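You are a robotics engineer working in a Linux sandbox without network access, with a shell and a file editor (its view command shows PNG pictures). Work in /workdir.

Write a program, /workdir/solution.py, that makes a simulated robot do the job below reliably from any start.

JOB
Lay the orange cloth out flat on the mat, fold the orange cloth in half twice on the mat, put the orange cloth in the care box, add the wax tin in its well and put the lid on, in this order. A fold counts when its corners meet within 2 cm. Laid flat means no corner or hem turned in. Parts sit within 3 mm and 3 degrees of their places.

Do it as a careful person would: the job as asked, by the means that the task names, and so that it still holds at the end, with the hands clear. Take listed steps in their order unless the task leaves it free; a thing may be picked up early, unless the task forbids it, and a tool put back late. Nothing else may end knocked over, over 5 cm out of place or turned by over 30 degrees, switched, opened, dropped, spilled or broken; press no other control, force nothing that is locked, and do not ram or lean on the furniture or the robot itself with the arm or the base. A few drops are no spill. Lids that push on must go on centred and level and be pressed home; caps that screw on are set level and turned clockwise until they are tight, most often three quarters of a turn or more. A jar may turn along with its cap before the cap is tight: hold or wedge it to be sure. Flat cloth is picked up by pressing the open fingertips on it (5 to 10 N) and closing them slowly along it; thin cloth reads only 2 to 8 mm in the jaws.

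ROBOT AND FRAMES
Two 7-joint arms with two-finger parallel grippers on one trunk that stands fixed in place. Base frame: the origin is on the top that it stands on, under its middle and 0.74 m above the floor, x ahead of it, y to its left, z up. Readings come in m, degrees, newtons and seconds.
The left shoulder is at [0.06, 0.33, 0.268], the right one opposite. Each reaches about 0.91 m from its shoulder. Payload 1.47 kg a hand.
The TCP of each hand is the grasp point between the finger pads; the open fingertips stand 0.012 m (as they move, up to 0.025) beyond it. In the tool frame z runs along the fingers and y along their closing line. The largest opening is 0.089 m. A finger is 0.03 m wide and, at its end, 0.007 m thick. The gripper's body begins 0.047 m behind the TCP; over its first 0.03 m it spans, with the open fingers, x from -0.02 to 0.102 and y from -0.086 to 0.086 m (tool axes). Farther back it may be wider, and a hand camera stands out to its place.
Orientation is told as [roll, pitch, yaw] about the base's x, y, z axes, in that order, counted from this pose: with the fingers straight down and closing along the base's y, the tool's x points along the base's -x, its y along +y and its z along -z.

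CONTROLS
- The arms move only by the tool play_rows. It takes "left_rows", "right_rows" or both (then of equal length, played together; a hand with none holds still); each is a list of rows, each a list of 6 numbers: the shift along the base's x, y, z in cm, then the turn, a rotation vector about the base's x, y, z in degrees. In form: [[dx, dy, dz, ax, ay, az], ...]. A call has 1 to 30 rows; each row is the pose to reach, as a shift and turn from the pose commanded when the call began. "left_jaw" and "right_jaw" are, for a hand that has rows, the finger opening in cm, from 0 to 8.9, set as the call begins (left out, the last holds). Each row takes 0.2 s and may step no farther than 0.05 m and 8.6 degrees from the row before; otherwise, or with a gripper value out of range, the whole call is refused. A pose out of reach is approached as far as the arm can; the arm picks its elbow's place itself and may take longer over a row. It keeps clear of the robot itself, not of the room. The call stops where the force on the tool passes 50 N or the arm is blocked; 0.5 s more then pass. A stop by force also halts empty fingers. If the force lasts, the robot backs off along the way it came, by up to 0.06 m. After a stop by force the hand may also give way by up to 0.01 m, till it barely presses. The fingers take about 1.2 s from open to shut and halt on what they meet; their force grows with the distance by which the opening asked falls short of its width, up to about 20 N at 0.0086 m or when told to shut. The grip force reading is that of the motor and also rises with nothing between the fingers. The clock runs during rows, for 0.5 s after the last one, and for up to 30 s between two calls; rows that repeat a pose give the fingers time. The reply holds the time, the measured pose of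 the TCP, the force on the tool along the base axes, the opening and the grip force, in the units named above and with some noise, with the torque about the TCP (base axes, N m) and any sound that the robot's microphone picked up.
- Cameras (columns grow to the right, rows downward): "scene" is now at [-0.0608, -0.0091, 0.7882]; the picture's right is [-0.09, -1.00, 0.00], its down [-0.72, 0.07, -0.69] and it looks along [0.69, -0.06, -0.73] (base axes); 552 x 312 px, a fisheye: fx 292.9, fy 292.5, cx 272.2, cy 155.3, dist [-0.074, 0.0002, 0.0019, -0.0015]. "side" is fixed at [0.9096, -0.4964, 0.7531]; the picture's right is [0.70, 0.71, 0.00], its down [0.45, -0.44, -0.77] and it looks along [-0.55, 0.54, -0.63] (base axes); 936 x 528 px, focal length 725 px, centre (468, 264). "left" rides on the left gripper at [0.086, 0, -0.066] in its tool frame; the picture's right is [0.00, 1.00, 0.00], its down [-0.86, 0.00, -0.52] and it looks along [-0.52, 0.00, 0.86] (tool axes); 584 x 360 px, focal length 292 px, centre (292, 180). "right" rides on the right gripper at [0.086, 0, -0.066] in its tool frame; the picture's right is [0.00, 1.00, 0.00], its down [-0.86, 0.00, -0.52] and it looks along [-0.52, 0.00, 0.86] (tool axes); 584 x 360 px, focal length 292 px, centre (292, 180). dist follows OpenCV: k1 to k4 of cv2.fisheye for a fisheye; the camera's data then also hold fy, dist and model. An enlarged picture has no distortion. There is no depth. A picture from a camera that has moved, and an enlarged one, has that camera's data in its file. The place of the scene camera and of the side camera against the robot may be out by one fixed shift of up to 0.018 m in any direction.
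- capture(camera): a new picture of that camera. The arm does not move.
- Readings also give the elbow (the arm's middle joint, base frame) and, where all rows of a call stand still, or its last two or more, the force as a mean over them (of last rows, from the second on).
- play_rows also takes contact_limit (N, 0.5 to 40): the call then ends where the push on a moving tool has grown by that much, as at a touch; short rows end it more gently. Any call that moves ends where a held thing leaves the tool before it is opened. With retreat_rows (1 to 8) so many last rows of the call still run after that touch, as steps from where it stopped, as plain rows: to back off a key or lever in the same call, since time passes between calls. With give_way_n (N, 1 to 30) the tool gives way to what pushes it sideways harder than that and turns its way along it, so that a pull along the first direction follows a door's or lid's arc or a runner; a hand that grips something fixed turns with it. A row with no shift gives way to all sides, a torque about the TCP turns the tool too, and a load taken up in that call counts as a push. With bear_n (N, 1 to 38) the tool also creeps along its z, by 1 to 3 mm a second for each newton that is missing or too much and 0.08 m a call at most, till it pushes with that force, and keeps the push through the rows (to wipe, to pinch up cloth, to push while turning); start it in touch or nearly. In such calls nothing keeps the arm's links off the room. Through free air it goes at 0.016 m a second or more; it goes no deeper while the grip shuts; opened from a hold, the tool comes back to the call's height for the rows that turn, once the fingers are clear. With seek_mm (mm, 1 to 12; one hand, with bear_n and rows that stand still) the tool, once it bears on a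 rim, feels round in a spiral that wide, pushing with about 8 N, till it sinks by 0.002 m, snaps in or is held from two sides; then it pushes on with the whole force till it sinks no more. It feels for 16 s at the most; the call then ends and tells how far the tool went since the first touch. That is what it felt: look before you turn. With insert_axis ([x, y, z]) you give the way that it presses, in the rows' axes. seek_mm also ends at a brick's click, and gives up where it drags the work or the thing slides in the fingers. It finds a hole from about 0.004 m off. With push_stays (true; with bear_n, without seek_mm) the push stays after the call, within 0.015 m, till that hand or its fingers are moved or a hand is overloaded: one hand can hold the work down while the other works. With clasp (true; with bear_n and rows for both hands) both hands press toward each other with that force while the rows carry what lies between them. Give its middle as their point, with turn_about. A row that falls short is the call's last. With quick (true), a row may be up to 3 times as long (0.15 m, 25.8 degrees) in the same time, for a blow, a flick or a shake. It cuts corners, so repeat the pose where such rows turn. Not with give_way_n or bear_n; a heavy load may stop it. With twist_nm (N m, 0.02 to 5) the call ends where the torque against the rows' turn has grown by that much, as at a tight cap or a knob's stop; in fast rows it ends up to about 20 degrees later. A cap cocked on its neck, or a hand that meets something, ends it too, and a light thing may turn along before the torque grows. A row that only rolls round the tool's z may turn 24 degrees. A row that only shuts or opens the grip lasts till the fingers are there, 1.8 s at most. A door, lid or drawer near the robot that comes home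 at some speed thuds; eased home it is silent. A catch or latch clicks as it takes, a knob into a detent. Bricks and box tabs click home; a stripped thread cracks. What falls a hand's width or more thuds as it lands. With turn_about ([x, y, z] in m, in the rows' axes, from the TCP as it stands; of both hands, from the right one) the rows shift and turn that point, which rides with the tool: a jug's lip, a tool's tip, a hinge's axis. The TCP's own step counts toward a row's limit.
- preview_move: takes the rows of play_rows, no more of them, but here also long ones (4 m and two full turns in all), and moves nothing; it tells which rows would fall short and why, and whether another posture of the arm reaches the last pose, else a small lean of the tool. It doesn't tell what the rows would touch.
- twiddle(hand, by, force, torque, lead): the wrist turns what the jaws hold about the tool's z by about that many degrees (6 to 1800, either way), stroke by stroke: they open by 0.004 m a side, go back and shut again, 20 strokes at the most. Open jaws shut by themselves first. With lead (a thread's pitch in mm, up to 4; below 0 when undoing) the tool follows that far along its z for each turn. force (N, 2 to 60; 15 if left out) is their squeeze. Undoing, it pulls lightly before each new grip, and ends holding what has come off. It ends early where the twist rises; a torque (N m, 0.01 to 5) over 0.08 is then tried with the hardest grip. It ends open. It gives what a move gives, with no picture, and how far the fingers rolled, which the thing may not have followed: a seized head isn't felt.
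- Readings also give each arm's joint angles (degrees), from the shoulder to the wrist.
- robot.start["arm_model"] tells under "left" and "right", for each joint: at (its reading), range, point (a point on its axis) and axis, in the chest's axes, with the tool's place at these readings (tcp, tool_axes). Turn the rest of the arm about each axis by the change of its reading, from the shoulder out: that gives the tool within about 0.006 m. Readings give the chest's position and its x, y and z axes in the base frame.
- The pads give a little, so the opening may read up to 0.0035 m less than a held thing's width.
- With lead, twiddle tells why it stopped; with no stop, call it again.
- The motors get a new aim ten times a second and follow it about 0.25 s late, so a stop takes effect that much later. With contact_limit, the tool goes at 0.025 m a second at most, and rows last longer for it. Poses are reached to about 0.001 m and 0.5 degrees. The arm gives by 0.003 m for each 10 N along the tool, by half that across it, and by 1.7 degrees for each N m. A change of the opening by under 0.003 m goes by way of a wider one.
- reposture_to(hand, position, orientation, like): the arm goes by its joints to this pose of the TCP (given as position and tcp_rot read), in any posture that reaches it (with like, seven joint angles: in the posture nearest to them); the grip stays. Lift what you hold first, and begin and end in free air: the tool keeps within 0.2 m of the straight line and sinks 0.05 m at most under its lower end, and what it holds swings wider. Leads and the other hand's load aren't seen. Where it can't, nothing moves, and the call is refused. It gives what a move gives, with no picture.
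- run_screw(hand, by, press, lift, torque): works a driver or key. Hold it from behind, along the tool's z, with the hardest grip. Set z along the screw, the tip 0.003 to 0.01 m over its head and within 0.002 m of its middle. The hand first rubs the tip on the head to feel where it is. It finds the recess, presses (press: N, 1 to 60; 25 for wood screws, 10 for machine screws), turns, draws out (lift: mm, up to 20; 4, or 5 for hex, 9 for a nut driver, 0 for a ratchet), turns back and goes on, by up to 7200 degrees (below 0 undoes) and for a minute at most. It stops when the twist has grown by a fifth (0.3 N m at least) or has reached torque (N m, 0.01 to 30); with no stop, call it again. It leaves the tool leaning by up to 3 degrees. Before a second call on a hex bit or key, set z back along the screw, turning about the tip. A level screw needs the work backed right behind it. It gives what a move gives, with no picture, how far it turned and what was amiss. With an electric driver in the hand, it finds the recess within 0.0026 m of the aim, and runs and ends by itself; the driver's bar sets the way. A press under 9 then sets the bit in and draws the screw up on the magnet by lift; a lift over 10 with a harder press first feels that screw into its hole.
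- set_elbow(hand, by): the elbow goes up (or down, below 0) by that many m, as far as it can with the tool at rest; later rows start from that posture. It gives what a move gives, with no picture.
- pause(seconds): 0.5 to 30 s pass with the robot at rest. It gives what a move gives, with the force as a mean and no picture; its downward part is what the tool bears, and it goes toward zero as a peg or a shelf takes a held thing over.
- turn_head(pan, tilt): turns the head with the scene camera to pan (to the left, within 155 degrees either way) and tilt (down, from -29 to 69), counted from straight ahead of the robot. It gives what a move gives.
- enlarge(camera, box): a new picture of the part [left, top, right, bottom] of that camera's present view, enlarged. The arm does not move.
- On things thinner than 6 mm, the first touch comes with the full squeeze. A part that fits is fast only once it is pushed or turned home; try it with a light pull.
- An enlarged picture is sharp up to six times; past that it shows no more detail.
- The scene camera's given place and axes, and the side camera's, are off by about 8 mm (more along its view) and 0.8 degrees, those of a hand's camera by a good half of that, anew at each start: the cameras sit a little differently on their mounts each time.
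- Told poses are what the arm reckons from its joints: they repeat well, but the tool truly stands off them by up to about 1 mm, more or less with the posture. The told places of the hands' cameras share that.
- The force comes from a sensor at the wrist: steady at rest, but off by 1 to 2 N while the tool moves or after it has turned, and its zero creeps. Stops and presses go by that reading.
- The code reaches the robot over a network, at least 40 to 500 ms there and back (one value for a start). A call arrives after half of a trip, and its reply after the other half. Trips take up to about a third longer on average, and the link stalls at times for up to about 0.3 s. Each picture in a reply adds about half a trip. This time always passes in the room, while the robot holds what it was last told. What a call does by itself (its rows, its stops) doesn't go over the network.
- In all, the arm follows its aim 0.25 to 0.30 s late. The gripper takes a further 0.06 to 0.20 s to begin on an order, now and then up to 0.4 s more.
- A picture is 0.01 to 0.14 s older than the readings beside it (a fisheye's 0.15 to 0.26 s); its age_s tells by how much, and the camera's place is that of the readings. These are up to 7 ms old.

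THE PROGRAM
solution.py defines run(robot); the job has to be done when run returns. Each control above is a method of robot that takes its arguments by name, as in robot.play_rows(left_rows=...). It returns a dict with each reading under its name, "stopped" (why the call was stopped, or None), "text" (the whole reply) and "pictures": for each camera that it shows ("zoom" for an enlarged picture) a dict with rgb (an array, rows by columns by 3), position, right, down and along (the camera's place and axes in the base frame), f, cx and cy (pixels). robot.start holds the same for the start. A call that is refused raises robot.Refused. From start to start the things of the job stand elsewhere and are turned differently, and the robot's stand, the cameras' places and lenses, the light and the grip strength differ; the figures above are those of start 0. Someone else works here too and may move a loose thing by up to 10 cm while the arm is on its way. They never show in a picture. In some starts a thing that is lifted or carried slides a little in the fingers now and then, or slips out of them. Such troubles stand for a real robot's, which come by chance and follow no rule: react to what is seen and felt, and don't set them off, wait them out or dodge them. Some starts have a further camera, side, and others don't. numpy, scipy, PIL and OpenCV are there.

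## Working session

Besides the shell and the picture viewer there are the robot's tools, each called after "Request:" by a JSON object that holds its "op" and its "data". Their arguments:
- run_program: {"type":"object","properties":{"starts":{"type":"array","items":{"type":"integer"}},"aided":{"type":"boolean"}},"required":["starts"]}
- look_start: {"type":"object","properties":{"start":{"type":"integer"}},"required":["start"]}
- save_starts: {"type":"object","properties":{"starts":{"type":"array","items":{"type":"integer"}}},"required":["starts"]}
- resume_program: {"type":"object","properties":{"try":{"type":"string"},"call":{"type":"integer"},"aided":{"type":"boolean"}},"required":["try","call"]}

Start 0 reads:
clock: 0.0
left_position: [0.3468, 0.1817, 0.3442]
left_tcp_rot: [0.0, 0.0, 0.0]
left_contact_force: [0.0, 0.0, 0.0]
left_torque: [0.0, 0.0, 0.0]
left_opening: 0.0887
left_gripper_force: 0.1
left_joint angles: [65.4, -35.1, -26.9, 125.3, -15.1, 86.9, -136.4]
left_elbow: [0.0269, 0.458, 0.535]
right_position: [0.4408, -0.14, 0.2827]
right_tcp_rot: [0.0, 0.0, 0.0]
right_contact_force: [0.0, 0.0, 0.0]
right_torque: [0.0, 0.0, 0.0]
right_opening: 0.0887
right_gripper_force: 0.0
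right_joint angles: [66.2, -12.7, -36.2, 118.6, -7.8, 71.9, -146.9]
right_elbow: [0.0789, -0.364, 0.563]
chest position: [-0.0001, 0.0001, 0.2681]
chest axes: [[1.0, 0.0, 0.0], [0.0, 1.0, 0.0], [0.0, 0.0, 1.0]]
head pan, tilt: [-5.3, 46.5]
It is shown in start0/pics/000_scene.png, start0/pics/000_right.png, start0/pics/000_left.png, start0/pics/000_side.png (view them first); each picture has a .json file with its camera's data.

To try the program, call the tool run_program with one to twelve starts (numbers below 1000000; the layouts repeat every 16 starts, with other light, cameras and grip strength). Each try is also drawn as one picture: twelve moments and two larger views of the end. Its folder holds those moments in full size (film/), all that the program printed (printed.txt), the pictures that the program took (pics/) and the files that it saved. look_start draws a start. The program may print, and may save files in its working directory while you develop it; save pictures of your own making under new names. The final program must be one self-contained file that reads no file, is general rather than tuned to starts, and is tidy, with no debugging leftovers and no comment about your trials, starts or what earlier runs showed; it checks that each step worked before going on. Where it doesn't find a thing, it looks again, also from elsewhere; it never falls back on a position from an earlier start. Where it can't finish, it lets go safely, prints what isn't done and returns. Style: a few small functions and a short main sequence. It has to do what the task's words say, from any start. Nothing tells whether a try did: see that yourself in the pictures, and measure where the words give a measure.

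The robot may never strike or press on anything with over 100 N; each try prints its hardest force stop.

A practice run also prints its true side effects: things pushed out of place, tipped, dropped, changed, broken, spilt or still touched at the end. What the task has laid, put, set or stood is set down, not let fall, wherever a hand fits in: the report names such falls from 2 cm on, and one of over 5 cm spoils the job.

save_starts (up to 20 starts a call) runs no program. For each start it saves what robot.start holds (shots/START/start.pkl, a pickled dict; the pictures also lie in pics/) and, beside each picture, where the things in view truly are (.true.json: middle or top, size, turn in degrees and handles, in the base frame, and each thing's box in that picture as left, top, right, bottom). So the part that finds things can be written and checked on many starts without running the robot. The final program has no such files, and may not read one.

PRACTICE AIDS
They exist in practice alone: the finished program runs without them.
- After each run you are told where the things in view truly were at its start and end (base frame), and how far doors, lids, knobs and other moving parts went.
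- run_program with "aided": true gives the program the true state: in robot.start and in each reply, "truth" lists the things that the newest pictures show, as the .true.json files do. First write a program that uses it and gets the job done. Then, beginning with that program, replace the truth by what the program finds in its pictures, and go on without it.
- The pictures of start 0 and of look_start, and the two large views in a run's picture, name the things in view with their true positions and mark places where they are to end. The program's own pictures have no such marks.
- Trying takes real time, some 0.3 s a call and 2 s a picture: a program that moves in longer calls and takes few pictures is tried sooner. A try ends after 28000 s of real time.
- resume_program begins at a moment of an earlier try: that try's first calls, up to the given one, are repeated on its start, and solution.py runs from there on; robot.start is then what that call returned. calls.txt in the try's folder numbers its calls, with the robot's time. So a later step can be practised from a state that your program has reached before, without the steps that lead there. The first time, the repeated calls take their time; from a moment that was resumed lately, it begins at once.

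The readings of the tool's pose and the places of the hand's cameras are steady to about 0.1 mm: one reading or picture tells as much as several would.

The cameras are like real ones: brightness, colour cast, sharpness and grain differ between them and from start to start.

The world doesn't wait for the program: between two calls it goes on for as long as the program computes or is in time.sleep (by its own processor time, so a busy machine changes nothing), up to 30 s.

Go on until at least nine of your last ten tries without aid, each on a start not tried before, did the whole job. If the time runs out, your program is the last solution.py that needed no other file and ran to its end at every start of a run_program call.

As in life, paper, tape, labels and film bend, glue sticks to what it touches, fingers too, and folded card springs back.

```bash
cd /workdir; ls -laR . | head -60; nproc; free -g; python3 -c "import cv2, numpy, scipy; print(cv2.__version__, numpy.__version__, scipy.__version__)"; pip list 2>/dev/null
```

```text
.:
total 16
drwxr-xr-x  4 agent agent 4096 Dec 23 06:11 .
drwxr-xr-x 22 root  root  4096 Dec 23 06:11 ..
drwxr-xr-x  2 agent agent 4096 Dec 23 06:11 pics
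drwxr-xr-x  3 agent agent 4096 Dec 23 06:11 start0

./pics:
total 8
drwxr-xr-x 2 agent agent 4096 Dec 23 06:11 .
drwxr-xr-x 4 agent agent 4096 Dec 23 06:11 ..

./start0:
total 12
drwxr-xr-x 3 agent agent 4096 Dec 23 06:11 .
drwxr-xr-x 4 agent agent 4096 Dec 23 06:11 ..
drwxr-xr-x 2 agent agent 4096 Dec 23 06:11 pics

./start0/pics:
total 1432
drwxr-xr-x 2 agent agent   4096 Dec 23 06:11 .
drwxr-xr-x 3 agent agent   4096 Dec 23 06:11 ..
-rw-r--r-- 1 agent agent    195 Jan  1  1970 000_left.json
-rw-r--r-- 1 agent agent 318805 Jan  1  1970 000_left.png
-rw-r--r-- 1 agent agent    196 Jan  1  1970 000_right.json
-rw-r--r-- 1 agent agent 284015 Jan  1  1970 000_right.png
-rw-r--r-- 1 agent agent    276 Jan  1  1970 000_scene.json
-rw-r--r-- 1 agent agent 267632 Jan  1  1970 000_scene.png
-rw-r--r-- 1 agent agent    196 Jan  1  1970 000_side.json
-rw-r--r-- 1 agent agent 563864 Jan  1  1970 000_side.png
2
               total        used        free      shared  buff/cache   available
Mem:               3           0           3           0           0           3
Swap:              0           0           0
4.12.0 2.3.5 1.16.1
```

View /workdir/start0/pics/000_scene.png

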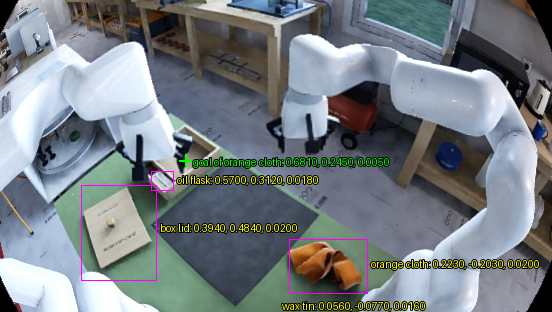

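View /workdir/start0/pics/000_side.png

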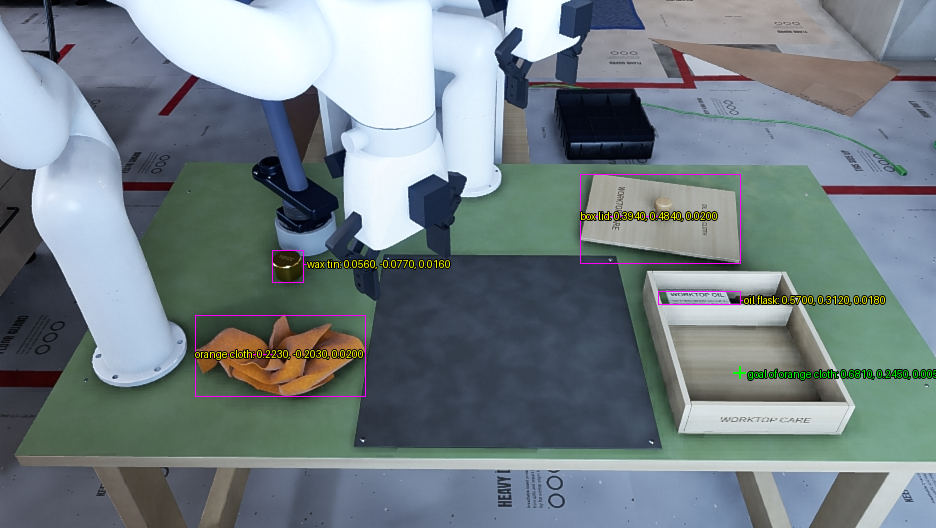

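View /workdir/start0/pics/000_left.png

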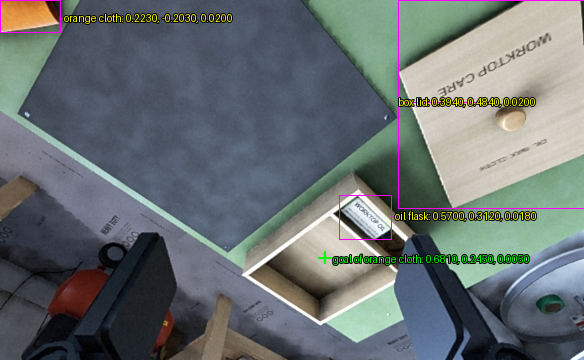

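View /workdir/start0/pics/000_right.png

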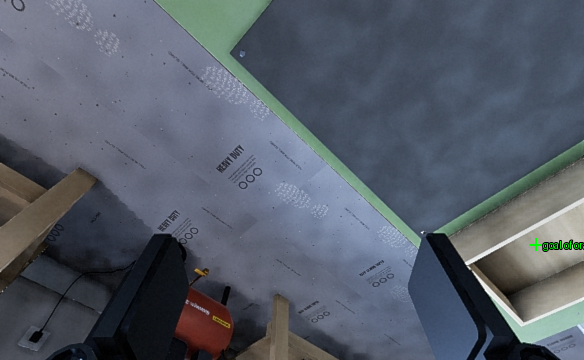

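Request:
{"op": "save_starts", "data": {"starts": [0,1,2,3,4,5,6,7,8,9,10,11,12,13,14,15]}}

```text
shots/0: start.pkl, pics/000_scene.true.json, pics/000_right.true.json, pics/000_left.true.json, pics/000_side.true.json
shots/1: start.pkl, pics/000_scene.true.json, pics/000_right.true.json, pics/000_left.true.json, pics/000_side.true.json
shots/2: start.pkl, pics/000_scene.true.json, pics/000_right.true.json, pics/000_left.true.json, pics/000_side.true.json
shots/3: start.pkl, pics/000_scene.true.json, pics/000_right.true.json, pics/000_left.true.json, pics/000_side.true.json
shots/4: start.pkl, pics/000_scene.true.json, pics/000_right.true.json, pics/000_left.true.json, pics/000_side.true.json
shots/5: start.pkl, pics/000_scene.true.json, pics/000_right.true.json, pics/000_left.true.json, pics/000_side.true.json
shots/6: start.pkl, pics/000_scene.true.json, pics/000_right.true.json, pics/000_left.true.json, pics/000_side.true.json
shots/7: start.pkl, pics/000_scene.true.json, pics/000_right.true.json, pics/000_left.true.json, pics/000_side.true.json
shots/8: start.pkl, pics/000_scene.true.json, pics/000_right.true.json, pics/000_left.true.json, pics/000_side.true.json
shots/9: start.pkl, pics/000_scene.true.json, pics/000_right.true.json, pics/000_left.true.json, pics/000_side.true.json
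shots/10: start.pkl, pics/000_scene.true.json, pics/000_right.true.json, pics/000_left.true.json, pics/000_side.true.json
shots/11: start.pkl, pics/000_scene.true.json, pics/000_right.true.json, pics/000_left.true.json, pics/000_side.true.json
shots/12: start.pkl, pics/000_scene.true.json, pics/000_right.true.json, pics/000_left.true.json, pics/000_side.true.json
shots/13: start.pkl, pics/000_scene.true.json, pics/000_right.true.json, pics/000_left.true.json, pics/000_side.true.json
shots/14: start.pkl, pics/000_scene.true.json, pics/000_right.true.json, pics/000_left.true.json, pics/000_side.true.json
shots/15: start.pkl, pics/000_scene.true.json, pics/000_right.true.json, pics/000_left.true.json, pics/000_side.true.json
```

```bash
cd /workdir; cat start0/pics/*.json; ls -R shots | head -40
```

```text
{"position": [0.2603, 0.1811, 0.4102], "right": [-0.0004, 1.0, 0.0005], "down": [0.8556, 0.0001, 0.5178], "along": [0.5178, 0.0006, -0.8556], "f": 292.5, "cx": 292.0, "cy": 180.0, "age_s": 0.107}{"position": [0.3543, -0.1393, 0.3496], "right": [-0.0002, 1.0, 0.0001], "down": [0.8558, 0.0001, 0.5175], "along": [0.5175, 0.0002, -0.8558], "f": 292.5, "cx": 292.0, "cy": 180.0, "age_s": 0.112}{"position": [-0.0608, -0.0091, 0.7882], "right": [-0.0919, -0.9958, 0.0], "down": [-0.7228, 0.0667, -0.6879], "along": [0.685, -0.0632, -0.7258], "f": 292.9, "cx": 272.2, "cy": 155.3, "fy": 292.5, "dist": [-0.074, 0.0002, 0.0019, -0.0015], "model": "fisheye", "age_s": 0.216}{"position": [0.9096, -0.4964, 0.7531], "right": [0.6993, 0.7149, 0.0], "down": [0.4529, -0.443, -0.7737], "along": [-0.5531, 0.541, -0.6336], "f": 725.3, "cx": 468.0, "cy": 264.0, "age_s": 0.121}shots:
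0
1
10
11
12
13
14
15
2
3
4
5
6
7
8
9

shots/0:
pics
start.pkl

shots/0/pics:
000_left.json
000_left.png
000_left.true.json
000_right.json
000_right.png
000_right.true.json
000_scene.json
000_scene.png
000_scene.true.json
000_side.json
000_side.png
000_side.true.json

shots/1:
pics
start.pkl
```

```bash
cd /workdir; cat shots/0/pics/000_side.true.json; echo; python3 -c "
import pickle
s=pickle.load(open('shots/0/start.pkl','rb'))
for k,v in s.items():
    if k=='pictures':
        for c,p in v.items(): print(c,{a:(b.shape if a=='rgb' else b) for a,b in p.items()})
    else: print(k,':',v)
"
```

```text
{"time_s": 0.0, "things": [{"name": "orange cloth", "centre": [0.223, -0.203, 0.02], "corners": [[0.149, -0.285, 0.018], [0.296, -0.207, 0.021], [0.286, -0.102, 0.006], [0.142, -0.234, 0.021]], "top_z": 0.055, "own_corners": [[0.155, -0.285, 0.001], [0.232, -0.215, 0.001], [0.22, -0.117, 0.001], [0.168, -0.154, 0.034]], "lies_open": 0.22, "box": [195, 315, 365, 396]}, {"name": "mat", "top": [0.403, 0.064, 0.003], "size": [0.39, 0.39], "yaw": 45.0}, {"name": "care box", "top": [0.681, 0.245, 0.005], "size": [0.191, 0.183], "yaw": 45.0}, {"name": "wax tin", "centre": [0.056, -0.077, 0.016], "size": [0.046, 0.046, 0.032], "yaw": 25.0, "tilt": 0, "foot_top_z": [0.0, 0.032], "box": [272, 250, 303, 282]}, {"name": "box lid", "centre": [0.394, 0.484, 0.02], "size": [0.211, 0.262, 0.039], "yaw": -58.0, "tilt": 0, "foot_top_z": [0.0, 0.039], "box": [580, 174, 740, 263]}, {"name": "oil flask", "centre": [0.57, 0.312, 0.018], "size": [0.126, 0.04, 0.026], "yaw": 45.0, "tilt": 0, "foot_top_z": [0.005, 0.031], "box": [658, 291, 740, 304]}]}
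stopped : None
text : clock: 0.0
left_position: [0.3468, 0.1817, 0.3442]
left_tcp_rot: [0.0, 0.0, 0.0]
left_contact_force: [0.0, 0.0, 0.0]
left_torque: [0.0, 0.0, 0.0]
left_opening: 0.0887
left_gripper_force: 0.1
left_joint angles: [65.4, -35.1, -26.9, 125.3, -15.1, 86.9, -136.4]
left_elbow: [0.0269, 0.458, 0.535]
right_position: [0.4408, -0.14, 0.2827]
right_tcp_rot: [0.0, 0.0, 0.0]
right_contact_force: [0.0, 0.0, 0.0]
right_torque: [0.0, 0.0, 0.0]
right_opening: 0.0887
right_gripper_force: 0.0
right_joint angles: [66.2, -12.7, -36.2, 118.6, -7.8, 71.9, -146.9]
right_elbow: [0.0789, -0.364, 0.563]
chest position: [-0.0001, 0.0001, 0.2681]
chest axes: [[1.0, 0.0, 0.0], [0.0, 1.0, 0.0], [0.0, 0.0, 1.0]]
head pan, tilt: [-5.3, 46.5]
clock : 0.0
left_position : [0.3468, 0.1817, 0.3442]
left_tcp_rot : [0.0, 0.0, 0.0]
left_contact_force : [0.0, 0.0, 0.0]
left_torque : [0.0, 0.0, 0.0]
left_opening : 0.0887
left_gripper_force : 0.1
left_joint angles : [65.4, -35.1, -26.9, 125.3, -15.1, 86.9, -136.4]
left_elbow : [0.0269, 0.458, 0.535]
right_position : [0.4408, -0.14, 0.2827]
right_tcp_rot : [0.0, 0.0, 0.0]
right_contact_force : [0.0, 0.0, 0.0]
right_torque : [0.0, 0.0, 0.0]
right_opening : 0.0887
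right_gripper_force : 0.0
right_joint angles : [66.2, -12.7, -36.2, 118.6, -7.8, 71.9, -146.9]
right_elbow : [0.0789, -0.364, 0.563]
chest position : [-0.0001, 0.0001, 0.2681]
chest axes : [[1.0, 0.0, 0.0], [0.0, 1.0, 0.0], [0.0, 0.0, 1.0]]
head pan, tilt : [-5.3, 46.5]
scene {'position': array([-0.0608, -0.0091,  0.7882]), 'right': array([-0.0919, -0.9958,  0.    ]), 'down': array([-0.7228,  0.0667, -0.6879]), 'along': array([ 0.685 , -0.0632, -0.7258]), 'f': 292.9, 'cx': 272.2, 'cy': 155.3, 'fy': 292.5, 'dist': array([-0.074 ,  0.0002,  0.0019, -0.0015]), 'model': 'fisheye', 'age_s': 0.216, 'rgb': (312, 552, 3)}
right {'position': array([ 0.3543, -0.1393,  0.3496]), 'right': array([-2.e-04,  1.e+00,  1.e-04]), 'down': array([8.558e-01, 1.000e-04, 5.175e-01]), 'along': array([ 5.175e-01,  2.000e-04, -8.558e-01]), 'f': 292.5, 'cx': 292.0, 'cy': 180.0, 'age_s': 0.112, 'rgb': (360, 584, 3)}
left {'position': array([0.2603, 0.1811, 0.4102]), 'right': array([-4.e-04,  1.e+00,  5.e-04]), 'down': array([8.556e-01, 1.000e-04, 5.178e-01]), 'along': array([ 5.178e-01,  6.000e-04, -8.556e-01]), 'f': 292.5, 'cx': 292.0, 'cy': 180.0, 'age_s': 0.107, 'rgb': (360, 584, 3)}
side {'position': array([ 0.9096, -0.4964,  0.7531]), 'right': array([0.6993, 0.7149, 0.    ]), 'down': array([ 0.4529, -0.443 , -0.7737]), 'along': array([-0.5531,  0.541 , -0.6336]), 'f': 725.3, 'cx': 468.0, 'cy': 264.0, 'age_s': 0.121, 'rgb': (528, 936, 3)}
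arm_model : {'left': {'at': [65.38, -35.09, -26.94, 125.26, -15.14, 86.91, -136.37], 'range': [[-175.0, 175.0], [-116.0, 118.0], [-175.0, 175.0], [-3.0, 181.0], [-175.0, 175.0], [-95.0, 178.0], [-175.0, 175.0]], 'point': [[0.06, 0.33, 0.0], [0.06, 0.33, 0.0], [-0.0102, 0.4831, 0.2398], [0.0274, 0.4582, 0.2667], [0.2918, 0.234, 0.3229], [0.2918, 0.234, 0.3229], [0.3468, 0.1816, 0.2259]], 'axis': [[0.0, 0.0, -1.0], [0.9091, 0.4166, 0.0], [0.2395, -0.5226, -0.8183], [0.656, 0.7084, -0.2604], [-0.7227, 0.689, 0.054], [0.6901, 0.7238, 0.0003], [-0.0001, -0.0004, 1.0]], 'slides': [False, False, False, False, False, False, False], 'tcp': [0.3468, 0.1817, 0.0761], 'tool_axes': [[-1.0, 0.0, -0.0001], [0.0, 1.0, 0.0004], [0.0001, 0.0004, -1.0]]}, 'right': {'at': [66.15, -12.72, -36.16, 118.62, -7.85, 71.88, -146.89], 'range': [[-175.0, 175.0], [-116.0, 118.0], [-175.0, 175.0], [-3.0, 181.0], [-175.0, 175.0], [-95.0, 178.0], [-175.0, 175.0]], 'point': [[0.06, -0.33, 0.0], [0.06, -0.33, 0.0], [0.0339, -0.389, 0.2858], [0.079, -0.3637, 0.2952], [0.3774, -0.1817, 0.2615], [0.3774, -0.1817, 0.2615], [0.441, -0.1401, 0.1645]], 'axis': [[0.0, 0.0, 1.0], [-0.9146, 0.4043, 0.0], [-0.089, -0.2014, 0.9755], [-0.5057, 0.8529, 0.1299], [0.7959, 0.5193, -0.3112], [-0.5464, 0.8375, 0.0002], [-0.0002, 0.0, -1.0]], 'slides': [False, False, False, False, False, False, False], 'tcp': [0.4409, -0.1401, 0.0147], 'tool_axes': [[-1.0, -0.0002, 0.0002], [-0.0002, 1.0, 0.0], [-0.0002, 0.0, -1.0]]}}
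```

```bash
cd /workdir; python3 -c "
import json,glob,pickle
for i in range(16):
    d={}
    for f in glob.glob(f'shots/{i}/pics/*.true.json'):
        j=json.load(open(f))
        if i==0 and 'side' in f: print(type(j))
        for t in (j if isinstance(j,list) else j.get('things',j)):
            d[t['name']]=t
    s=pickle.load(open(f'shots/{i}/start.pkl','rb'))
    print(i, list(s['pictures']), s['left_position'], s['right_position'], s.get('head pan, tilt'))
    for n,t in sorted(d.items()): print('   ',{k:v for k,v in t.items() if k!='box'})
"
```

```text
<class 'dict'>
0 ['scene', 'right', 'left', 'side'] [0.3468, 0.1817, 0.3442] [0.4408, -0.14, 0.2827] [-5.3, 46.5]
    {'name': 'box lid', 'centre': [0.394, 0.484, 0.02], 'size': [0.211, 0.262, 0.039], 'yaw': -58.0, 'tilt': 0, 'foot_top_z': [0.0, 0.039]}
    {'name': 'care box', 'top': [0.681, 0.245, 0.005], 'size': [0.191, 0.183], 'yaw': 45.0}
    {'name': 'mat', 'top': [0.403, 0.064, 0.003], 'size': [0.39, 0.39], 'yaw': 45.0}
    {'name': 'oil flask', 'centre': [0.57, 0.312, 0.018], 'size': [0.126, 0.04, 0.026], 'yaw': 45.0, 'tilt': 0, 'foot_top_z': [0.005, 0.031]}
    {'name': 'orange cloth', 'centre': [0.223, -0.203, 0.02], 'corners': [[0.149, -0.285, 0.018], [0.296, -0.207, 0.021], [0.286, -0.102, 0.006], [0.142, -0.234, 0.021]], 'top_z': 0.055, 'own_corners': [[0.155, -0.285, 0.001], [0.232, -0.215, 0.001], [0.22, -0.117, 0.001], [0.168, -0.154, 0.034]], 'lies_open': 0.22}
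    {'name': 'wax tin', 'centre': [0.056, -0.077, 0.016], 'size': [0.046, 0.046, 0.032], 'yaw': 25.0, 'tilt': 0, 'foot_top_z': [0.0, 0.032]}
1 ['scene', 'right', 'left', 'side'] [0.3813, 0.2636, 0.3592] [0.3828, -0.0811, 0.308] [19.0, 46.9]
    {'name': 'box lid', 'centre': [0.485, 0.556, 0.02], 'size': [0.211, 0.262, 0.039], 'yaw': -18.0, 'tilt': 0, 'foot_top_z': [0.0, 0.039]}
    {'name': 'care box', 'centre': [0.66, 0.266, 0.028], 'size': [0.211, 0.262, 0.056], 'yaw': 45.0, 'tilt': 0, 'foot_top_z': [0.0, 0.056]}
    {'name': 'mat', 'top': [0.403, 0.064, 0.003], 'size': [0.39, 0.39], 'yaw': 45.0}
    {'name': 'oil flask', 'centre': [0.57, 0.312, 0.018], 'size': [0.126, 0.04, 0.026], 'yaw': 45.0, 'tilt': 0, 'foot_top_z': [0.005, 0.031]}
    {'name': 'orange cloth', 'centre': [0.193, -0.182, 0.018], 'corners': [[0.113, -0.187, 0.023], [0.171, -0.296, 0.004], [0.236, -0.051, 0.001], [0.167, -0.077, 0.001]], 'top_z': 0.056, 'own_corners': [[0.171, -0.296, 0.004], [0.229, -0.208, 0.002], [0.15, -0.085, 0.001], [0.113, -0.187, 0.023]], 'lies_open': 0.25}
    {'name': 'wax tin', 'centre': [0.107, -0.023, 0.016], 'size': [0.046, 0.046, 0.032], 'yaw': 157.0, 'tilt': 0, 'foot_top_z': [0.0, 0.032]}
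2 ['scene', 'right', 'left', 'side'] [0.4746, 0.4524, 0.3189] [0.5005, -0.0216, 0.314] [27.2, 68.8]
    {'name': 'box lid', 'centre': [0.488, 0.581, 0.02], 'size': [0.211, 0.262, 0.039], 'yaw': 144.0, 'tilt': 0, 'foot_top_z': [0.0, 0.039]}
    {'name': 'care box', 'centre': [0.66, 0.266, 0.028], 'size': [0.211, 0.262, 0.056], 'yaw': 45.0, 'tilt': 0, 'foot_top_z': [0.0, 0.056]}
    {'name': 'mat', 'top': [0.403, 0.064, 0.003], 'size': [0.39, 0.39], 'yaw': 45.0}
    {'name': 'oil flask', 'centre': [0.57, 0.312, 0.018], 'size': [0.126, 0.04, 0.026], 'yaw': 45.0, 'tilt': 0, 'foot_top_z': [0.005, 0.031]}
    {'name': 'orange cloth', 'centre': [0.18, -0.14, 0.021], 'corners': [[0.113, -0.243, 0.016], [0.274, -0.172, 0.001], [0.224, -0.023, 0.017], [0.136, -0.042, 0.001]], 'top_z': 0.061, 'own_corners': [[0.123, -0.242, 0.001], [0.181, -0.156, 0.001], [0.136, -0.042, 0.001], [0.274, -0.172, 0.001]], 'lies_open': 0.27}
    {'name': 'wax tin', 'centre': [0.237, 0.33, 0.016], 'size': [0.046, 0.046, 0.032], 'yaw': 64.0, 'tilt': 0, 'foot_top_z': [0.0, 0.032]}
3 ['scene', 'right', 'left', 'side'] [0.4042, 0.225, 0.278] [0.4555, -0.0795, 0.277] [-12.2, 68.8]
    {'name': 'box lid', 'centre': [0.399, 0.476, 0.02], 'size': [0.211, 0.262, 0.039], 'yaw': 73.0, 'tilt': 0, 'foot_top_z': [0.0, 0.039]}
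    {'name': 'care box', 'centre': [0.66, 0.266, 0.028], 'size': [0.211, 0.262, 0.056], 'yaw': 45.0, 'tilt': 0, 'foot_top_z': [0.0, 0.056]}
    {'name': 'mat', 'top': [0.403, 0.064, 0.003], 'size': [0.39, 0.39], 'yaw': 45.0}
    {'name': 'oil flask', 'centre': [0.57, 0.312, 0.018], 'size': [0.126, 0.04, 0.026], 'yaw': 45.0, 'tilt': 0, 'foot_top_z': [0.005, 0.031]}
    {'name': 'orange cloth', 'centre': [0.226, -0.206, 0.02], 'corners': [[0.186, -0.283, 0.035], [0.228, -0.321, 0.001], [0.26, -0.066, 0.004], [0.175, -0.099, 0.001]], 'top_z': 0.055, 'own_corners': [[0.228, -0.321, 0.001], [0.264, -0.239, 0.001], [0.175, -0.099, 0.001], [0.162, -0.204, 0.034]], 'lies_open': 0.23}
    {'name': 'wax tin', 'centre': [0.102, -0.055, 0.016], 'size': [0.046, 0.046, 0.032], 'yaw': -109.0, 'tilt': 0, 'foot_top_z': [0.0, 0.032]}
4 ['scene', 'right', 'left', 'side'] [0.1865, 0.7106, 0.3349] [0.3871, 0.0601, 0.2938] [33.3, 65.2]
    {'name': 'box lid', 'centre': [-0.012, 0.545, 0.02], 'size': [0.211, 0.262, 0.039], 'yaw': 16.0, 'tilt': 0, 'foot_top_z': [0.0, 0.039]}
    {'name': 'care box', 'centre': [0.329, 0.505, 0.028], 'size': [0.211, 0.262, 0.056], 'yaw': 90.0, 'tilt': 0, 'foot_top_z': [0.0, 0.056]}
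    {'name': 'mat', 'top': [0.29, 0.18, 0.003], 'size': [0.39, 0.39], 'yaw': 90.0}
    {'name': 'oil flask', 'centre': [0.232, 0.474, 0.018], 'size': [0.126, 0.04, 0.026], 'yaw': 90.0, 'tilt': 0, 'foot_top_z': [0.005, 0.031]}
    {'name': 'orange cloth', 'centre': [0.379, -0.179, 0.02], 'corners': [[0.411, -0.291, 0.001], [0.466, -0.118, 0.004], [0.314, -0.066, 0.009], [0.278, -0.149, 0.001]], 'top_z': 0.062, 'own_corners': [[0.411, -0.291, 0.001], [0.414, -0.195, 0.004], [0.278, -0.149, 0.001], [0.458, -0.134, 0.001]], 'lies_open': 0.28}
    {'name': 'wax tin', 'centre': [0.108, -0.1, 0.016], 'size': [0.046, 0.046, 0.032], 'yaw': 55.0, 'tilt': 0, 'foot_top_z': [0.0, 0.032]}
5 ['scene', 'right', 'left', 'side'] [0.4626, 0.3013, 0.3467] [0.3873, -0.0567, 0.289] [-5.6, 45.0]
    {'name': 'box lid', 'centre': [0.493, 0.57, 0.02], 'size': [0.211, 0.262, 0.039], 'yaw': -161.0, 'tilt': 0, 'foot_top_z': [0.0, 0.039]}
    {'name': 'care box', 'centre': [0.66, 0.266, 0.028], 'size': [0.211, 0.262, 0.056], 'yaw': 45.0, 'tilt': 0, 'foot_top_z': [0.0, 0.056]}
    {'name': 'mat', 'top': [0.403, 0.064, 0.003], 'size': [0.39, 0.39], 'yaw': 45.0}
    {'name': 'oil flask', 'centre': [0.57, 0.312, 0.018], 'size': [0.126, 0.04, 0.026], 'yaw': 45.0, 'tilt': 0, 'foot_top_z': [0.005, 0.031]}
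    {'name': 'orange cloth', 'centre': [0.236, -0.235, 0.024], 'corners': [[0.193, -0.339, 0.035], [0.205, -0.338, 0.001], [0.267, -0.137, 0.018], [0.192, -0.133, 0.001]], 'top_z': 0.073, 'own_corners': [[0.205, -0.338, 0.001], [0.241, -0.246, 0.006], [0.192, -0.133, 0.001], [0.259, -0.289, 0.027]], 'lies_open': 0.19}
    {'name': 'wax tin', 'centre': [0.091, -0.183, 0.016], 'size': [0.046, 0.046, 0.032], 'yaw': 107.0, 'tilt': 0, 'foot_top_z': [0.0, 0.032]}
6 ['scene', 'right', 'left', 'side'] [0.2596, 0.6772, 0.2784] [0.4601, -0.0504, 0.357] [-7.0, 55.4]
    {'name': 'box lid', 'centre': [0.442, 0.51, 0.02], 'size': [0.211, 0.262, 0.039], 'yaw': -124.0, 'tilt': 0, 'foot_top_z': [0.0, 0.039]}
    {'name': 'care box', 'top': [0.681, 0.245, 0.005], 'size': [0.191, 0.183], 'yaw': 45.0}
    {'name': 'mat', 'top': [0.403, 0.064, 0.003], 'size': [0.39, 0.39], 'yaw': 45.0}
    {'name': 'orange cloth', 'centre': [0.228, -0.233, 0.019], 'corners': [[0.193, -0.342, 0.003], [0.294, -0.195, 0.012], [0.238, -0.108, 0.001], [0.164, -0.191, 0.023]], 'top_z': 0.057, 'own_corners': [[0.193, -0.342, 0.003], [0.236, -0.241, 0.001], [0.18, -0.147, 0.001], [0.177, -0.265, 0.046]], 'lies_open': 0.23}
    {'name': 'wax tin', 'centre': [0.246, 0.36, 0.016], 'size': [0.046, 0.046, 0.032], 'yaw': -136.0, 'tilt': 0, 'foot_top_z': [0.0, 0.032]}
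7 ['scene', 'right', 'left', 'side'] [0.3932, 0.2441, 0.3085] [0.4498, -0.1069, 0.2799] [34.9, 68.8]
    {'name': 'box lid', 'centre': [0.473, 0.528, 0.02], 'size': [0.211, 0.262, 0.039], 'yaw': -26.0, 'tilt': 0, 'foot_top_z': [0.0, 0.039]}
    {'name': 'care box', 'centre': [0.66, 0.266, 0.028], 'size': [0.211, 0.262, 0.056], 'yaw': 45.0, 'tilt': 0, 'foot_top_z': [0.0, 0.056]}
    {'name': 'mat', 'top': [0.403, 0.064, 0.003], 'size': [0.39, 0.39], 'yaw': 45.0}
    {'name': 'oil flask', 'centre': [0.57, 0.312, 0.018], 'size': [0.126, 0.04, 0.026], 'yaw': 45.0, 'tilt': 0, 'foot_top_z': [0.005, 0.031]}
    {'name': 'orange cloth', 'centre': [0.209, -0.176, 0.02], 'corners': [[0.148, -0.266, 0.006], [0.287, -0.16, 0.015], [0.259, -0.068, 0.004], [0.15, -0.15, 0.029]], 'top_z': 0.064, 'own_corners': [[0.148, -0.266, 0.006], [0.24, -0.213, 0.002], [0.208, -0.081, 0.001], [0.164, -0.203, 0.064]], 'lies_open': 0.23}
    {'name': 'wax tin', 'centre': [0.094, 0.063, 0.016], 'size': [0.046, 0.046, 0.032], 'yaw': -118.0, 'tilt': 0, 'foot_top_z': [0.0, 0.032]}
8 ['scene', 'right', 'left', 'side'] [0.4426, 0.4488, 0.3377] [0.3907, -0.032, 0.2865] [-3.3, 68.8]
    {'name': 'box lid', 'centre': [0.469, 0.557, 0.02], 'size': [0.211, 0.262, 0.039], 'yaw': -18.0, 'tilt': 0, 'foot_top_z': [0.0, 0.039]}
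    {'name': 'care box', 'centre': [0.66, 0.266, 0.028], 'size': [0.211, 0.262, 0.056], 'yaw': 45.0, 'tilt': 0, 'foot_top_z': [0.0, 0.056]}
    {'name': 'mat', 'top': [0.403, 0.064, 0.003], 'size': [0.39, 0.39], 'yaw': 45.0}
    {'name': 'oil flask', 'centre': [0.57, 0.312, 0.018], 'size': [0.126, 0.04, 0.026], 'yaw': 45.0, 'tilt': 0, 'foot_top_z': [0.005, 0.031]}
    {'name': 'orange cloth', 'centre': [0.259, -0.222, 0.023], 'corners': [[0.191, -0.31, 0.019], [0.287, -0.286, 0.032], [0.32, -0.16, 0.001], [0.279, -0.111, 0.002]], 'top_z': 0.056, 'own_corners': [[0.194, -0.311, 0.001], [0.282, -0.239, 0.002], [0.234, -0.137, 0.001], [0.287, -0.286, 0.032]], 'lies_open': 0.2}
    {'name': 'wax tin', 'centre': [0.297, 0.349, 0.016], 'size': [0.046, 0.046, 0.032], 'yaw': 73.0, 'tilt': 0, 'foot_top_z': [0.0, 0.032]}
9 ['scene', 'right', 'left', 'side'] [0.3911, 0.5196, 0.3271] [0.462, 0.0324, 0.2698] [36.3, 46.3]
    {'name': 'box lid', 'centre': [0.009, 0.589, 0.02], 'size': [0.211, 0.262, 0.039], 'yaw': 49.0, 'tilt': 0, 'foot_top_z': [0.0, 0.039]}
    {'name': 'care box', 'centre': [0.329, 0.505, 0.028], 'size': [0.211, 0.262, 0.056], 'yaw': 90.0, 'tilt': 0, 'foot_top_z': [0.0, 0.056]}
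    {'name': 'mat', 'top': [0.29, 0.18, 0.003], 'size': [0.39, 0.39], 'yaw': 90.0}
    {'name': 'oil flask', 'centre': [0.233, 0.474, 0.018], 'size': [0.126, 0.04, 0.026], 'yaw': 90.0, 'tilt': 0, 'foot_top_z': [0.005, 0.031]}
    {'name': 'orange cloth', 'centre': [0.372, -0.189, 0.017], 'corners': [[0.345, -0.311, 0.031], [0.492, -0.16, 0.001], [0.38, -0.053, 0.017], [0.281, -0.125, 0.001]], 'top_z': 0.062, 'own_corners': [[0.357, -0.3, 0.001], [0.364, -0.204, 0.001], [0.281, -0.125, 0.001], [0.492, -0.16, 0.001]], 'lies_open': 0.33}
    {'name': 'wax tin', 'centre': [0.153, -0.107, 0.016], 'size': [0.046, 0.046, 0.032], 'yaw': -87.0, 'tilt': 0, 'foot_top_z': [0.0, 0.032]}
10 ['scene', 'right', 'left', 'side'] [0.1867, 0.71, 0.3592] [0.3838, 0.0768, 0.3432] [19.9, 58.0]
    {'name': 'box lid', 'centre': [0.008, 0.579, 0.02], 'size': [0.211, 0.262, 0.039], 'yaw': -139.0, 'tilt': 0, 'foot_top_z': [0.0, 0.039]}
    {'name': 'care box', 'centre': [0.329, 0.505, 0.028], 'size': [0.211, 0.262, 0.056], 'yaw': 90.0, 'tilt': 0, 'foot_top_z': [0.0, 0.056]}
    {'name': 'mat', 'top': [0.29, 0.18, 0.003], 'size': [0.39, 0.39], 'yaw': 90.0}
    {'name': 'oil flask', 'centre': [0.232, 0.474, 0.018], 'size': [0.126, 0.04, 0.026], 'yaw': 90.0, 'tilt': 0, 'foot_top_z': [0.005, 0.031]}
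    {'name': 'orange cloth', 'centre': [0.314, -0.096, 0.02], 'corners': [[0.33, -0.219, 0.001], [0.356, 0.011, 0.022], [0.271, 0.023, 0.021], [0.283, -0.199, 0.006]], 'top_z': 0.057, 'own_corners': [[0.33, -0.219, 0.001], [0.349, -0.124, 0.001], [0.231, -0.045, 0.001], [0.348, -0.014, 0.004]], 'lies_open': 0.23}
    {'name': 'wax tin', 'centre': [0.139, -0.157, 0.016], 'size': [0.046, 0.046, 0.032], 'yaw': -67.0, 'tilt': 0, 'foot_top_z': [0.0, 0.032]}
11 ['scene', 'right', 'left', 'side'] [0.3741, 0.5203, 0.3591] [0.4626, 0.0034, 0.2649] [18.9, 68.8]
    {'name': 'box lid', 'centre': [0.016, 0.607, 0.02], 'size': [0.211, 0.262, 0.039], 'yaw': -122.0, 'tilt': 0, 'foot_top_z': [0.0, 0.039]}
    {'name': 'care box', 'centre': [0.329, 0.505, 0.028], 'size': [0.211, 0.262, 0.056], 'yaw': 90.0, 'tilt': 0, 'foot_top_z': [0.0, 0.056]}
    {'name': 'mat', 'top': [0.29, 0.18, 0.003], 'size': [0.39, 0.39], 'yaw': 90.0}
    {'name': 'oil flask', 'centre': [0.233, 0.474, 0.018], 'size': [0.126, 0.04, 0.026], 'yaw': 90.0, 'tilt': 0, 'foot_top_z': [0.005, 0.031]}
    {'name': 'orange cloth', 'centre': [0.333, -0.186, 0.026], 'corners': [[0.374, -0.289, 0.002], [0.374, -0.289, 0.002], [0.323, -0.104, 0.027], [0.231, -0.134, 0.001]], 'top_z': 0.094, 'own_corners': [[0.374, -0.289, 0.002], [0.373, -0.183, 0.004], [0.231, -0.134, 0.001], [0.391, -0.199, 0.042]], 'lies_open': 0.17}
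    {'name': 'wax tin', 'centre': [0.112, -0.176, 0.016], 'size': [0.046, 0.046, 0.032], 'yaw': -125.0, 'tilt': 0, 'foot_top_z': [0.0, 0.032]}
12 ['scene', 'right', 'left', 'side'] [0.3924, 0.5066, 0.3411] [0.3889, 0.0431, 0.3336] [31.0, 68.8]
    {'name': 'box lid', 'centre': [-0.007, 0.561, 0.02], 'size': [0.211, 0.262, 0.039], 'yaw': 158.0, 'tilt': 0, 'foot_top_z': [0.0, 0.039]}
    {'name': 'care box', 'centre': [0.329, 0.455, 0.028], 'size': [0.211, 0.262, 0.056], 'yaw': 90.0, 'tilt': 0, 'foot_top_z': [0.0, 0.056]}
    {'name': 'mat', 'top': [0.29, 0.13, 0.003], 'size': [0.39, 0.39], 'yaw': 90.0}
    {'name': 'oil flask', 'centre': [0.233, 0.424, 0.018], 'size': [0.126, 0.04, 0.026], 'yaw': 90.0, 'tilt': 0, 'foot_top_z': [0.005, 0.031]}
    {'name': 'orange cloth', 'centre': [0.386, -0.185, 0.018], 'corners': [[0.383, -0.314, 0.006], [0.496, -0.148, 0.001], [0.373, -0.054, 0.021], [0.292, -0.121, 0.001]], 'top_z': 0.059, 'own_corners': [[0.383, -0.314, 0.006], [0.408, -0.206, 0.001], [0.292, -0.121, 0.001], [0.496, -0.148, 0.001]], 'lies_open': 0.31}
    {'name': 'wax tin', 'centre': [0.119, -0.134, 0.016], 'size': [0.046, 0.046, 0.032], 'yaw': 64.0, 'tilt': 0, 'foot_top_z': [0.0, 0.032]}
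13 ['scene', 'right', 'left', 'side'] [0.4159, 0.4543, 0.2679] [0.39, 0.0365, 0.3138] [47.2, 66.2]
    {'name': 'box lid', 'centre': [-0.011, 0.614, 0.02], 'size': [0.211, 0.262, 0.039], 'yaw': 64.0, 'tilt': 0, 'foot_top_z': [0.0, 0.039]}
    {'name': 'care box', 'centre': [0.329, 0.505, 0.028], 'size': [0.211, 0.262, 0.056], 'yaw': 90.0, 'tilt': 0, 'foot_top_z': [0.0, 0.056]}
    {'name': 'mat', 'top': [0.29, 0.18, 0.003], 'size': [0.39, 0.39], 'yaw': 90.0}
    {'name': 'oil flask', 'centre': [0.233, 0.474, 0.018], 'size': [0.126, 0.04, 0.026], 'yaw': 90.0, 'tilt': 0, 'foot_top_z': [0.005, 0.031]}
    {'name': 'orange cloth', 'centre': [0.349, -0.117, 0.021], 'corners': [[0.384, -0.22, 0.027], [0.433, -0.204, 0.003], [0.259, -0.019, 0.001], [0.252, -0.11, 0.001]], 'top_z': 0.057, 'own_corners': [[0.431, -0.186, 0.001], [0.383, -0.111, 0.002], [0.252, -0.11, 0.001], [0.328, -0.058, 0.045]], 'lies_open': 0.2}
    {'name': 'wax tin', 'centre': [0.055, -0.079, 0.016], 'size': [0.046, 0.046, 0.032], 'yaw': 78.0, 'tilt': 0, 'foot_top_z': [0.0, 0.032]}
14 ['scene', 'right', 'left', 'side'] [0.5042, 0.4309, 0.2886] [0.3886, -0.0476, 0.3328] [-0.3, 67.1]
    {'name': 'box lid', 'centre': [0.485, 0.55, 0.02], 'size': [0.211, 0.262, 0.039], 'yaw': -80.0, 'tilt': 0, 'foot_top_z': [0.0, 0.039]}
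    {'name': 'care box', 'centre': [0.66, 0.266, 0.028], 'size': [0.211, 0.262, 0.056], 'yaw': 45.0, 'tilt': 0, 'foot_top_z': [0.0, 0.056]}
    {'name': 'mat', 'top': [0.403, 0.064, 0.003], 'size': [0.39, 0.39], 'yaw': 45.0}
    {'name': 'oil flask', 'centre': [0.57, 0.312, 0.018], 'size': [0.126, 0.04, 0.026], 'yaw': 45.0, 'tilt': 0, 'foot_top_z': [0.005, 0.031]}
    {'name': 'orange cloth', 'centre': [0.228, -0.239, 0.025], 'corners': [[0.178, -0.317, 0.02], [0.222, -0.348, 0.001], [0.267, -0.169, 0.028], [0.187, -0.143, 0.011]], 'top_z': 0.091, 'own_corners': [[0.222, -0.348, 0.001], [0.234, -0.231, 0.001], [0.178, -0.154, 0.001], [0.219, -0.282, 0.091]], 'lies_open': 0.2}
    {'name': 'wax tin', 'centre': [0.135, -0.011, 0.016], 'size': [0.046, 0.046, 0.032], 'yaw': -37.0, 'tilt': 0, 'foot_top_z': [0.0, 0.032]}
15 ['scene', 'right', 'left', 'side'] [0.1872, 0.7099, 0.3058] [0.4615, 0.0364, 0.3423] [18.3, 53.5]
    {'name': 'box lid', 'centre': [-0.004, 0.521, 0.02], 'size': [0.211, 0.262, 0.039], 'yaw': -87.0, 'tilt': 0, 'foot_top_z': [0.0, 0.039]}
    {'name': 'care box', 'centre': [0.329, 0.505, 0.028], 'size': [0.211, 0.262, 0.056], 'yaw': 90.0, 'tilt': 0, 'foot_top_z': [0.0, 0.056]}
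    {'name': 'mat', 'top': [0.29, 0.18, 0.003], 'size': [0.39, 0.39], 'yaw': 90.0}
    {'name': 'oil flask', 'centre': [0.233, 0.474, 0.018], 'size': [0.126, 0.04, 0.026], 'yaw': 90.0, 'tilt': 0, 'foot_top_z': [0.005, 0.031]}
    {'name': 'orange cloth', 'centre': [0.378, -0.145, 0.019], 'corners': [[0.407, -0.258, 0.018], [0.47, -0.097, 0.001], [0.329, -0.029, 0.019], [0.279, -0.104, 0.001]], 'top_z': 0.055, 'own_corners': [[0.41, -0.254, 0.001], [0.39, -0.157, 0.001], [0.279, -0.104, 0.001], [0.47, -0.097, 0.001]], 'lies_open': 0.27}
    {'name': 'wax tin', 'centre': [0.102, -0.081, 0.016], 'size': [0.046, 0.046, 0.032], 'yaw': -62.0, 'tilt': 0, 'foot_top_z': [0.0, 0.032]}
```

```bash
cd /workdir; mkdir -p tmp; cat > tools.py <<'E'
import cv2, numpy as np, pickle, json, glob
def montage(imgs, cols, path, scale=1.0, labels=None):
    h=max(i.shape[0] for i in imgs); w=max(i.shape[1] for i in imgs)
    rows=(len(imgs)+cols-1)//cols
    M=np.zeros((rows*h,cols*w,3),np.uint8)
    for k,i in enumerate(imgs):
        if i.ndim==2: i=np.dstack([i]*3)
        i=np.ascontiguousarray(i).copy()
        if labels: cv2.putText(i,str(labels[k]),(5,25),0,0.8,(255,255,0),2)
        M[(k//cols)*h:(k//cols)*h+i.shape[0],(k%cols)*w:(k%cols)*w+i.shape[1]]=i
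    if scale!=1: M=cv2.resize(M,None,fx=scale,fy=scale,interpolation=cv2.INTER_AREA if scale<1 else cv2.INTER_CUBIC)
    cv2.imwrite(path,M[...,::-1])
def start(i): return pickle.load(open(f'/workdir/shots/{i}/start.pkl','rb'))
E
python3 -c "
from tools import *
S=[start(i) for i in range(16)]
montage([s['pictures']['side']['rgb'] for s in S],4,'tmp/side.png',0.5,list(range(16)))
montage([s['pictures']['scene']['rgb'] for s in S],4,'tmp/scene.png',0.85,list(range(16)))
for s in S: print({c:(p['rgb'].shape,p['f'],p['position'].tolist()) for c,p in s['pictures'].items() if c in('side','scene')}, s['pictures']['left']['f'])
"
```

```text
{'scene': ((312, 552, 3), 292.9, [-0.0608, -0.0091, 0.7882]), 'side': ((528, 936, 3), 725.3, [0.9096, -0.4964, 0.7531])} 292.5
{'scene': ((312, 552, 3), 292.9, [-0.0662, 0.0323, 0.7876]), 'side': ((528, 936, 3), 725.3, [1.2964, -0.3946, 1.0103])} 292.5
{'scene': ((312, 552, 3), 292.9, [-0.1011, 0.0303, 0.7556]), 'side': ((528, 936, 3), 689.1, [0.8822, -0.2103, 1.0048])} 292.5
{'scene': ((312, 552, 3), 292.9, [-0.0953, -0.014, 0.7556]), 'side': ((528, 936, 3), 666.2, [1.3623, 0.5038, 0.9014])} 292.5
{'scene': ((312, 552, 3), 292.9, [-0.0994, 0.0398, 0.76]), 'side': ((528, 936, 3), 695.6, [1.0163, 0.1768, 0.6996])} 292.5
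{'scene': ((312, 552, 3), 292.9, [-0.0591, -0.01, 0.7909]), 'side': ((528, 936, 3), 510.1, [1.1228, 0.4702, 0.7193])} 292.5
{'scene': ((312, 552, 3), 292.9, [-0.0728, -0.0107, 0.7737]), 'side': ((528, 936, 3), 585.4, [1.032, -0.1066, 0.8274])} 292.5
{'scene': ((312, 552, 3), 292.9, [-0.1057, 0.038, 0.7556]), 'side': ((528, 936, 3), 457.8, [0.9823, 0.5243, 0.8218])} 292.5
{'scene': ((312, 552, 3), 292.9, [-0.0939, -0.0038, 0.7557]), 'side': ((528, 936, 3), 725.3, [1.2404, -0.1252, 1.174])} 292.5
{'scene': ((312, 552, 3), 292.9, [-0.0794, 0.0593, 0.7887]), 'side': ((528, 936, 3), 725.3, [1.3866, -0.6691, 1.1401])} 292.5
{'scene': ((312, 552, 3), 292.9, [-0.081, 0.0287, 0.7698]), 'side': ((528, 936, 3), 725.3, [1.0904, 0.6063, 1.0861])} 292.5
{'scene': ((312, 552, 3), 292.9, [-0.0973, 0.0215, 0.7557]), 'side': ((528, 936, 3), 725.3, [1.1823, -0.1725, 1.0396])} 292.5
{'scene': ((312, 552, 3), 292.9, [-0.1032, 0.0342, 0.7556]), 'side': ((528, 936, 3), 547.1, [0.7776, 0.7129, 0.7626])} 292.5
{'scene': ((312, 552, 3), 292.9, [-0.1119, 0.052, 0.7587]), 'side': ((528, 936, 3), 725.3, [1.1013, 0.7687, 0.9966])} 292.5
{'scene': ((312, 552, 3), 292.9, [-0.0908, -0.0003, 0.7577]), 'side': ((528, 936, 3), 451.1, [0.9925, 0.5683, 0.8229])} 292.5
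{'scene': ((312, 552, 3), 292.9, [-0.0741, 0.0285, 0.7765]), 'side': ((528, 936, 3), 706.5, [1.009, 0.3805, 0.6947])} 292.5
```

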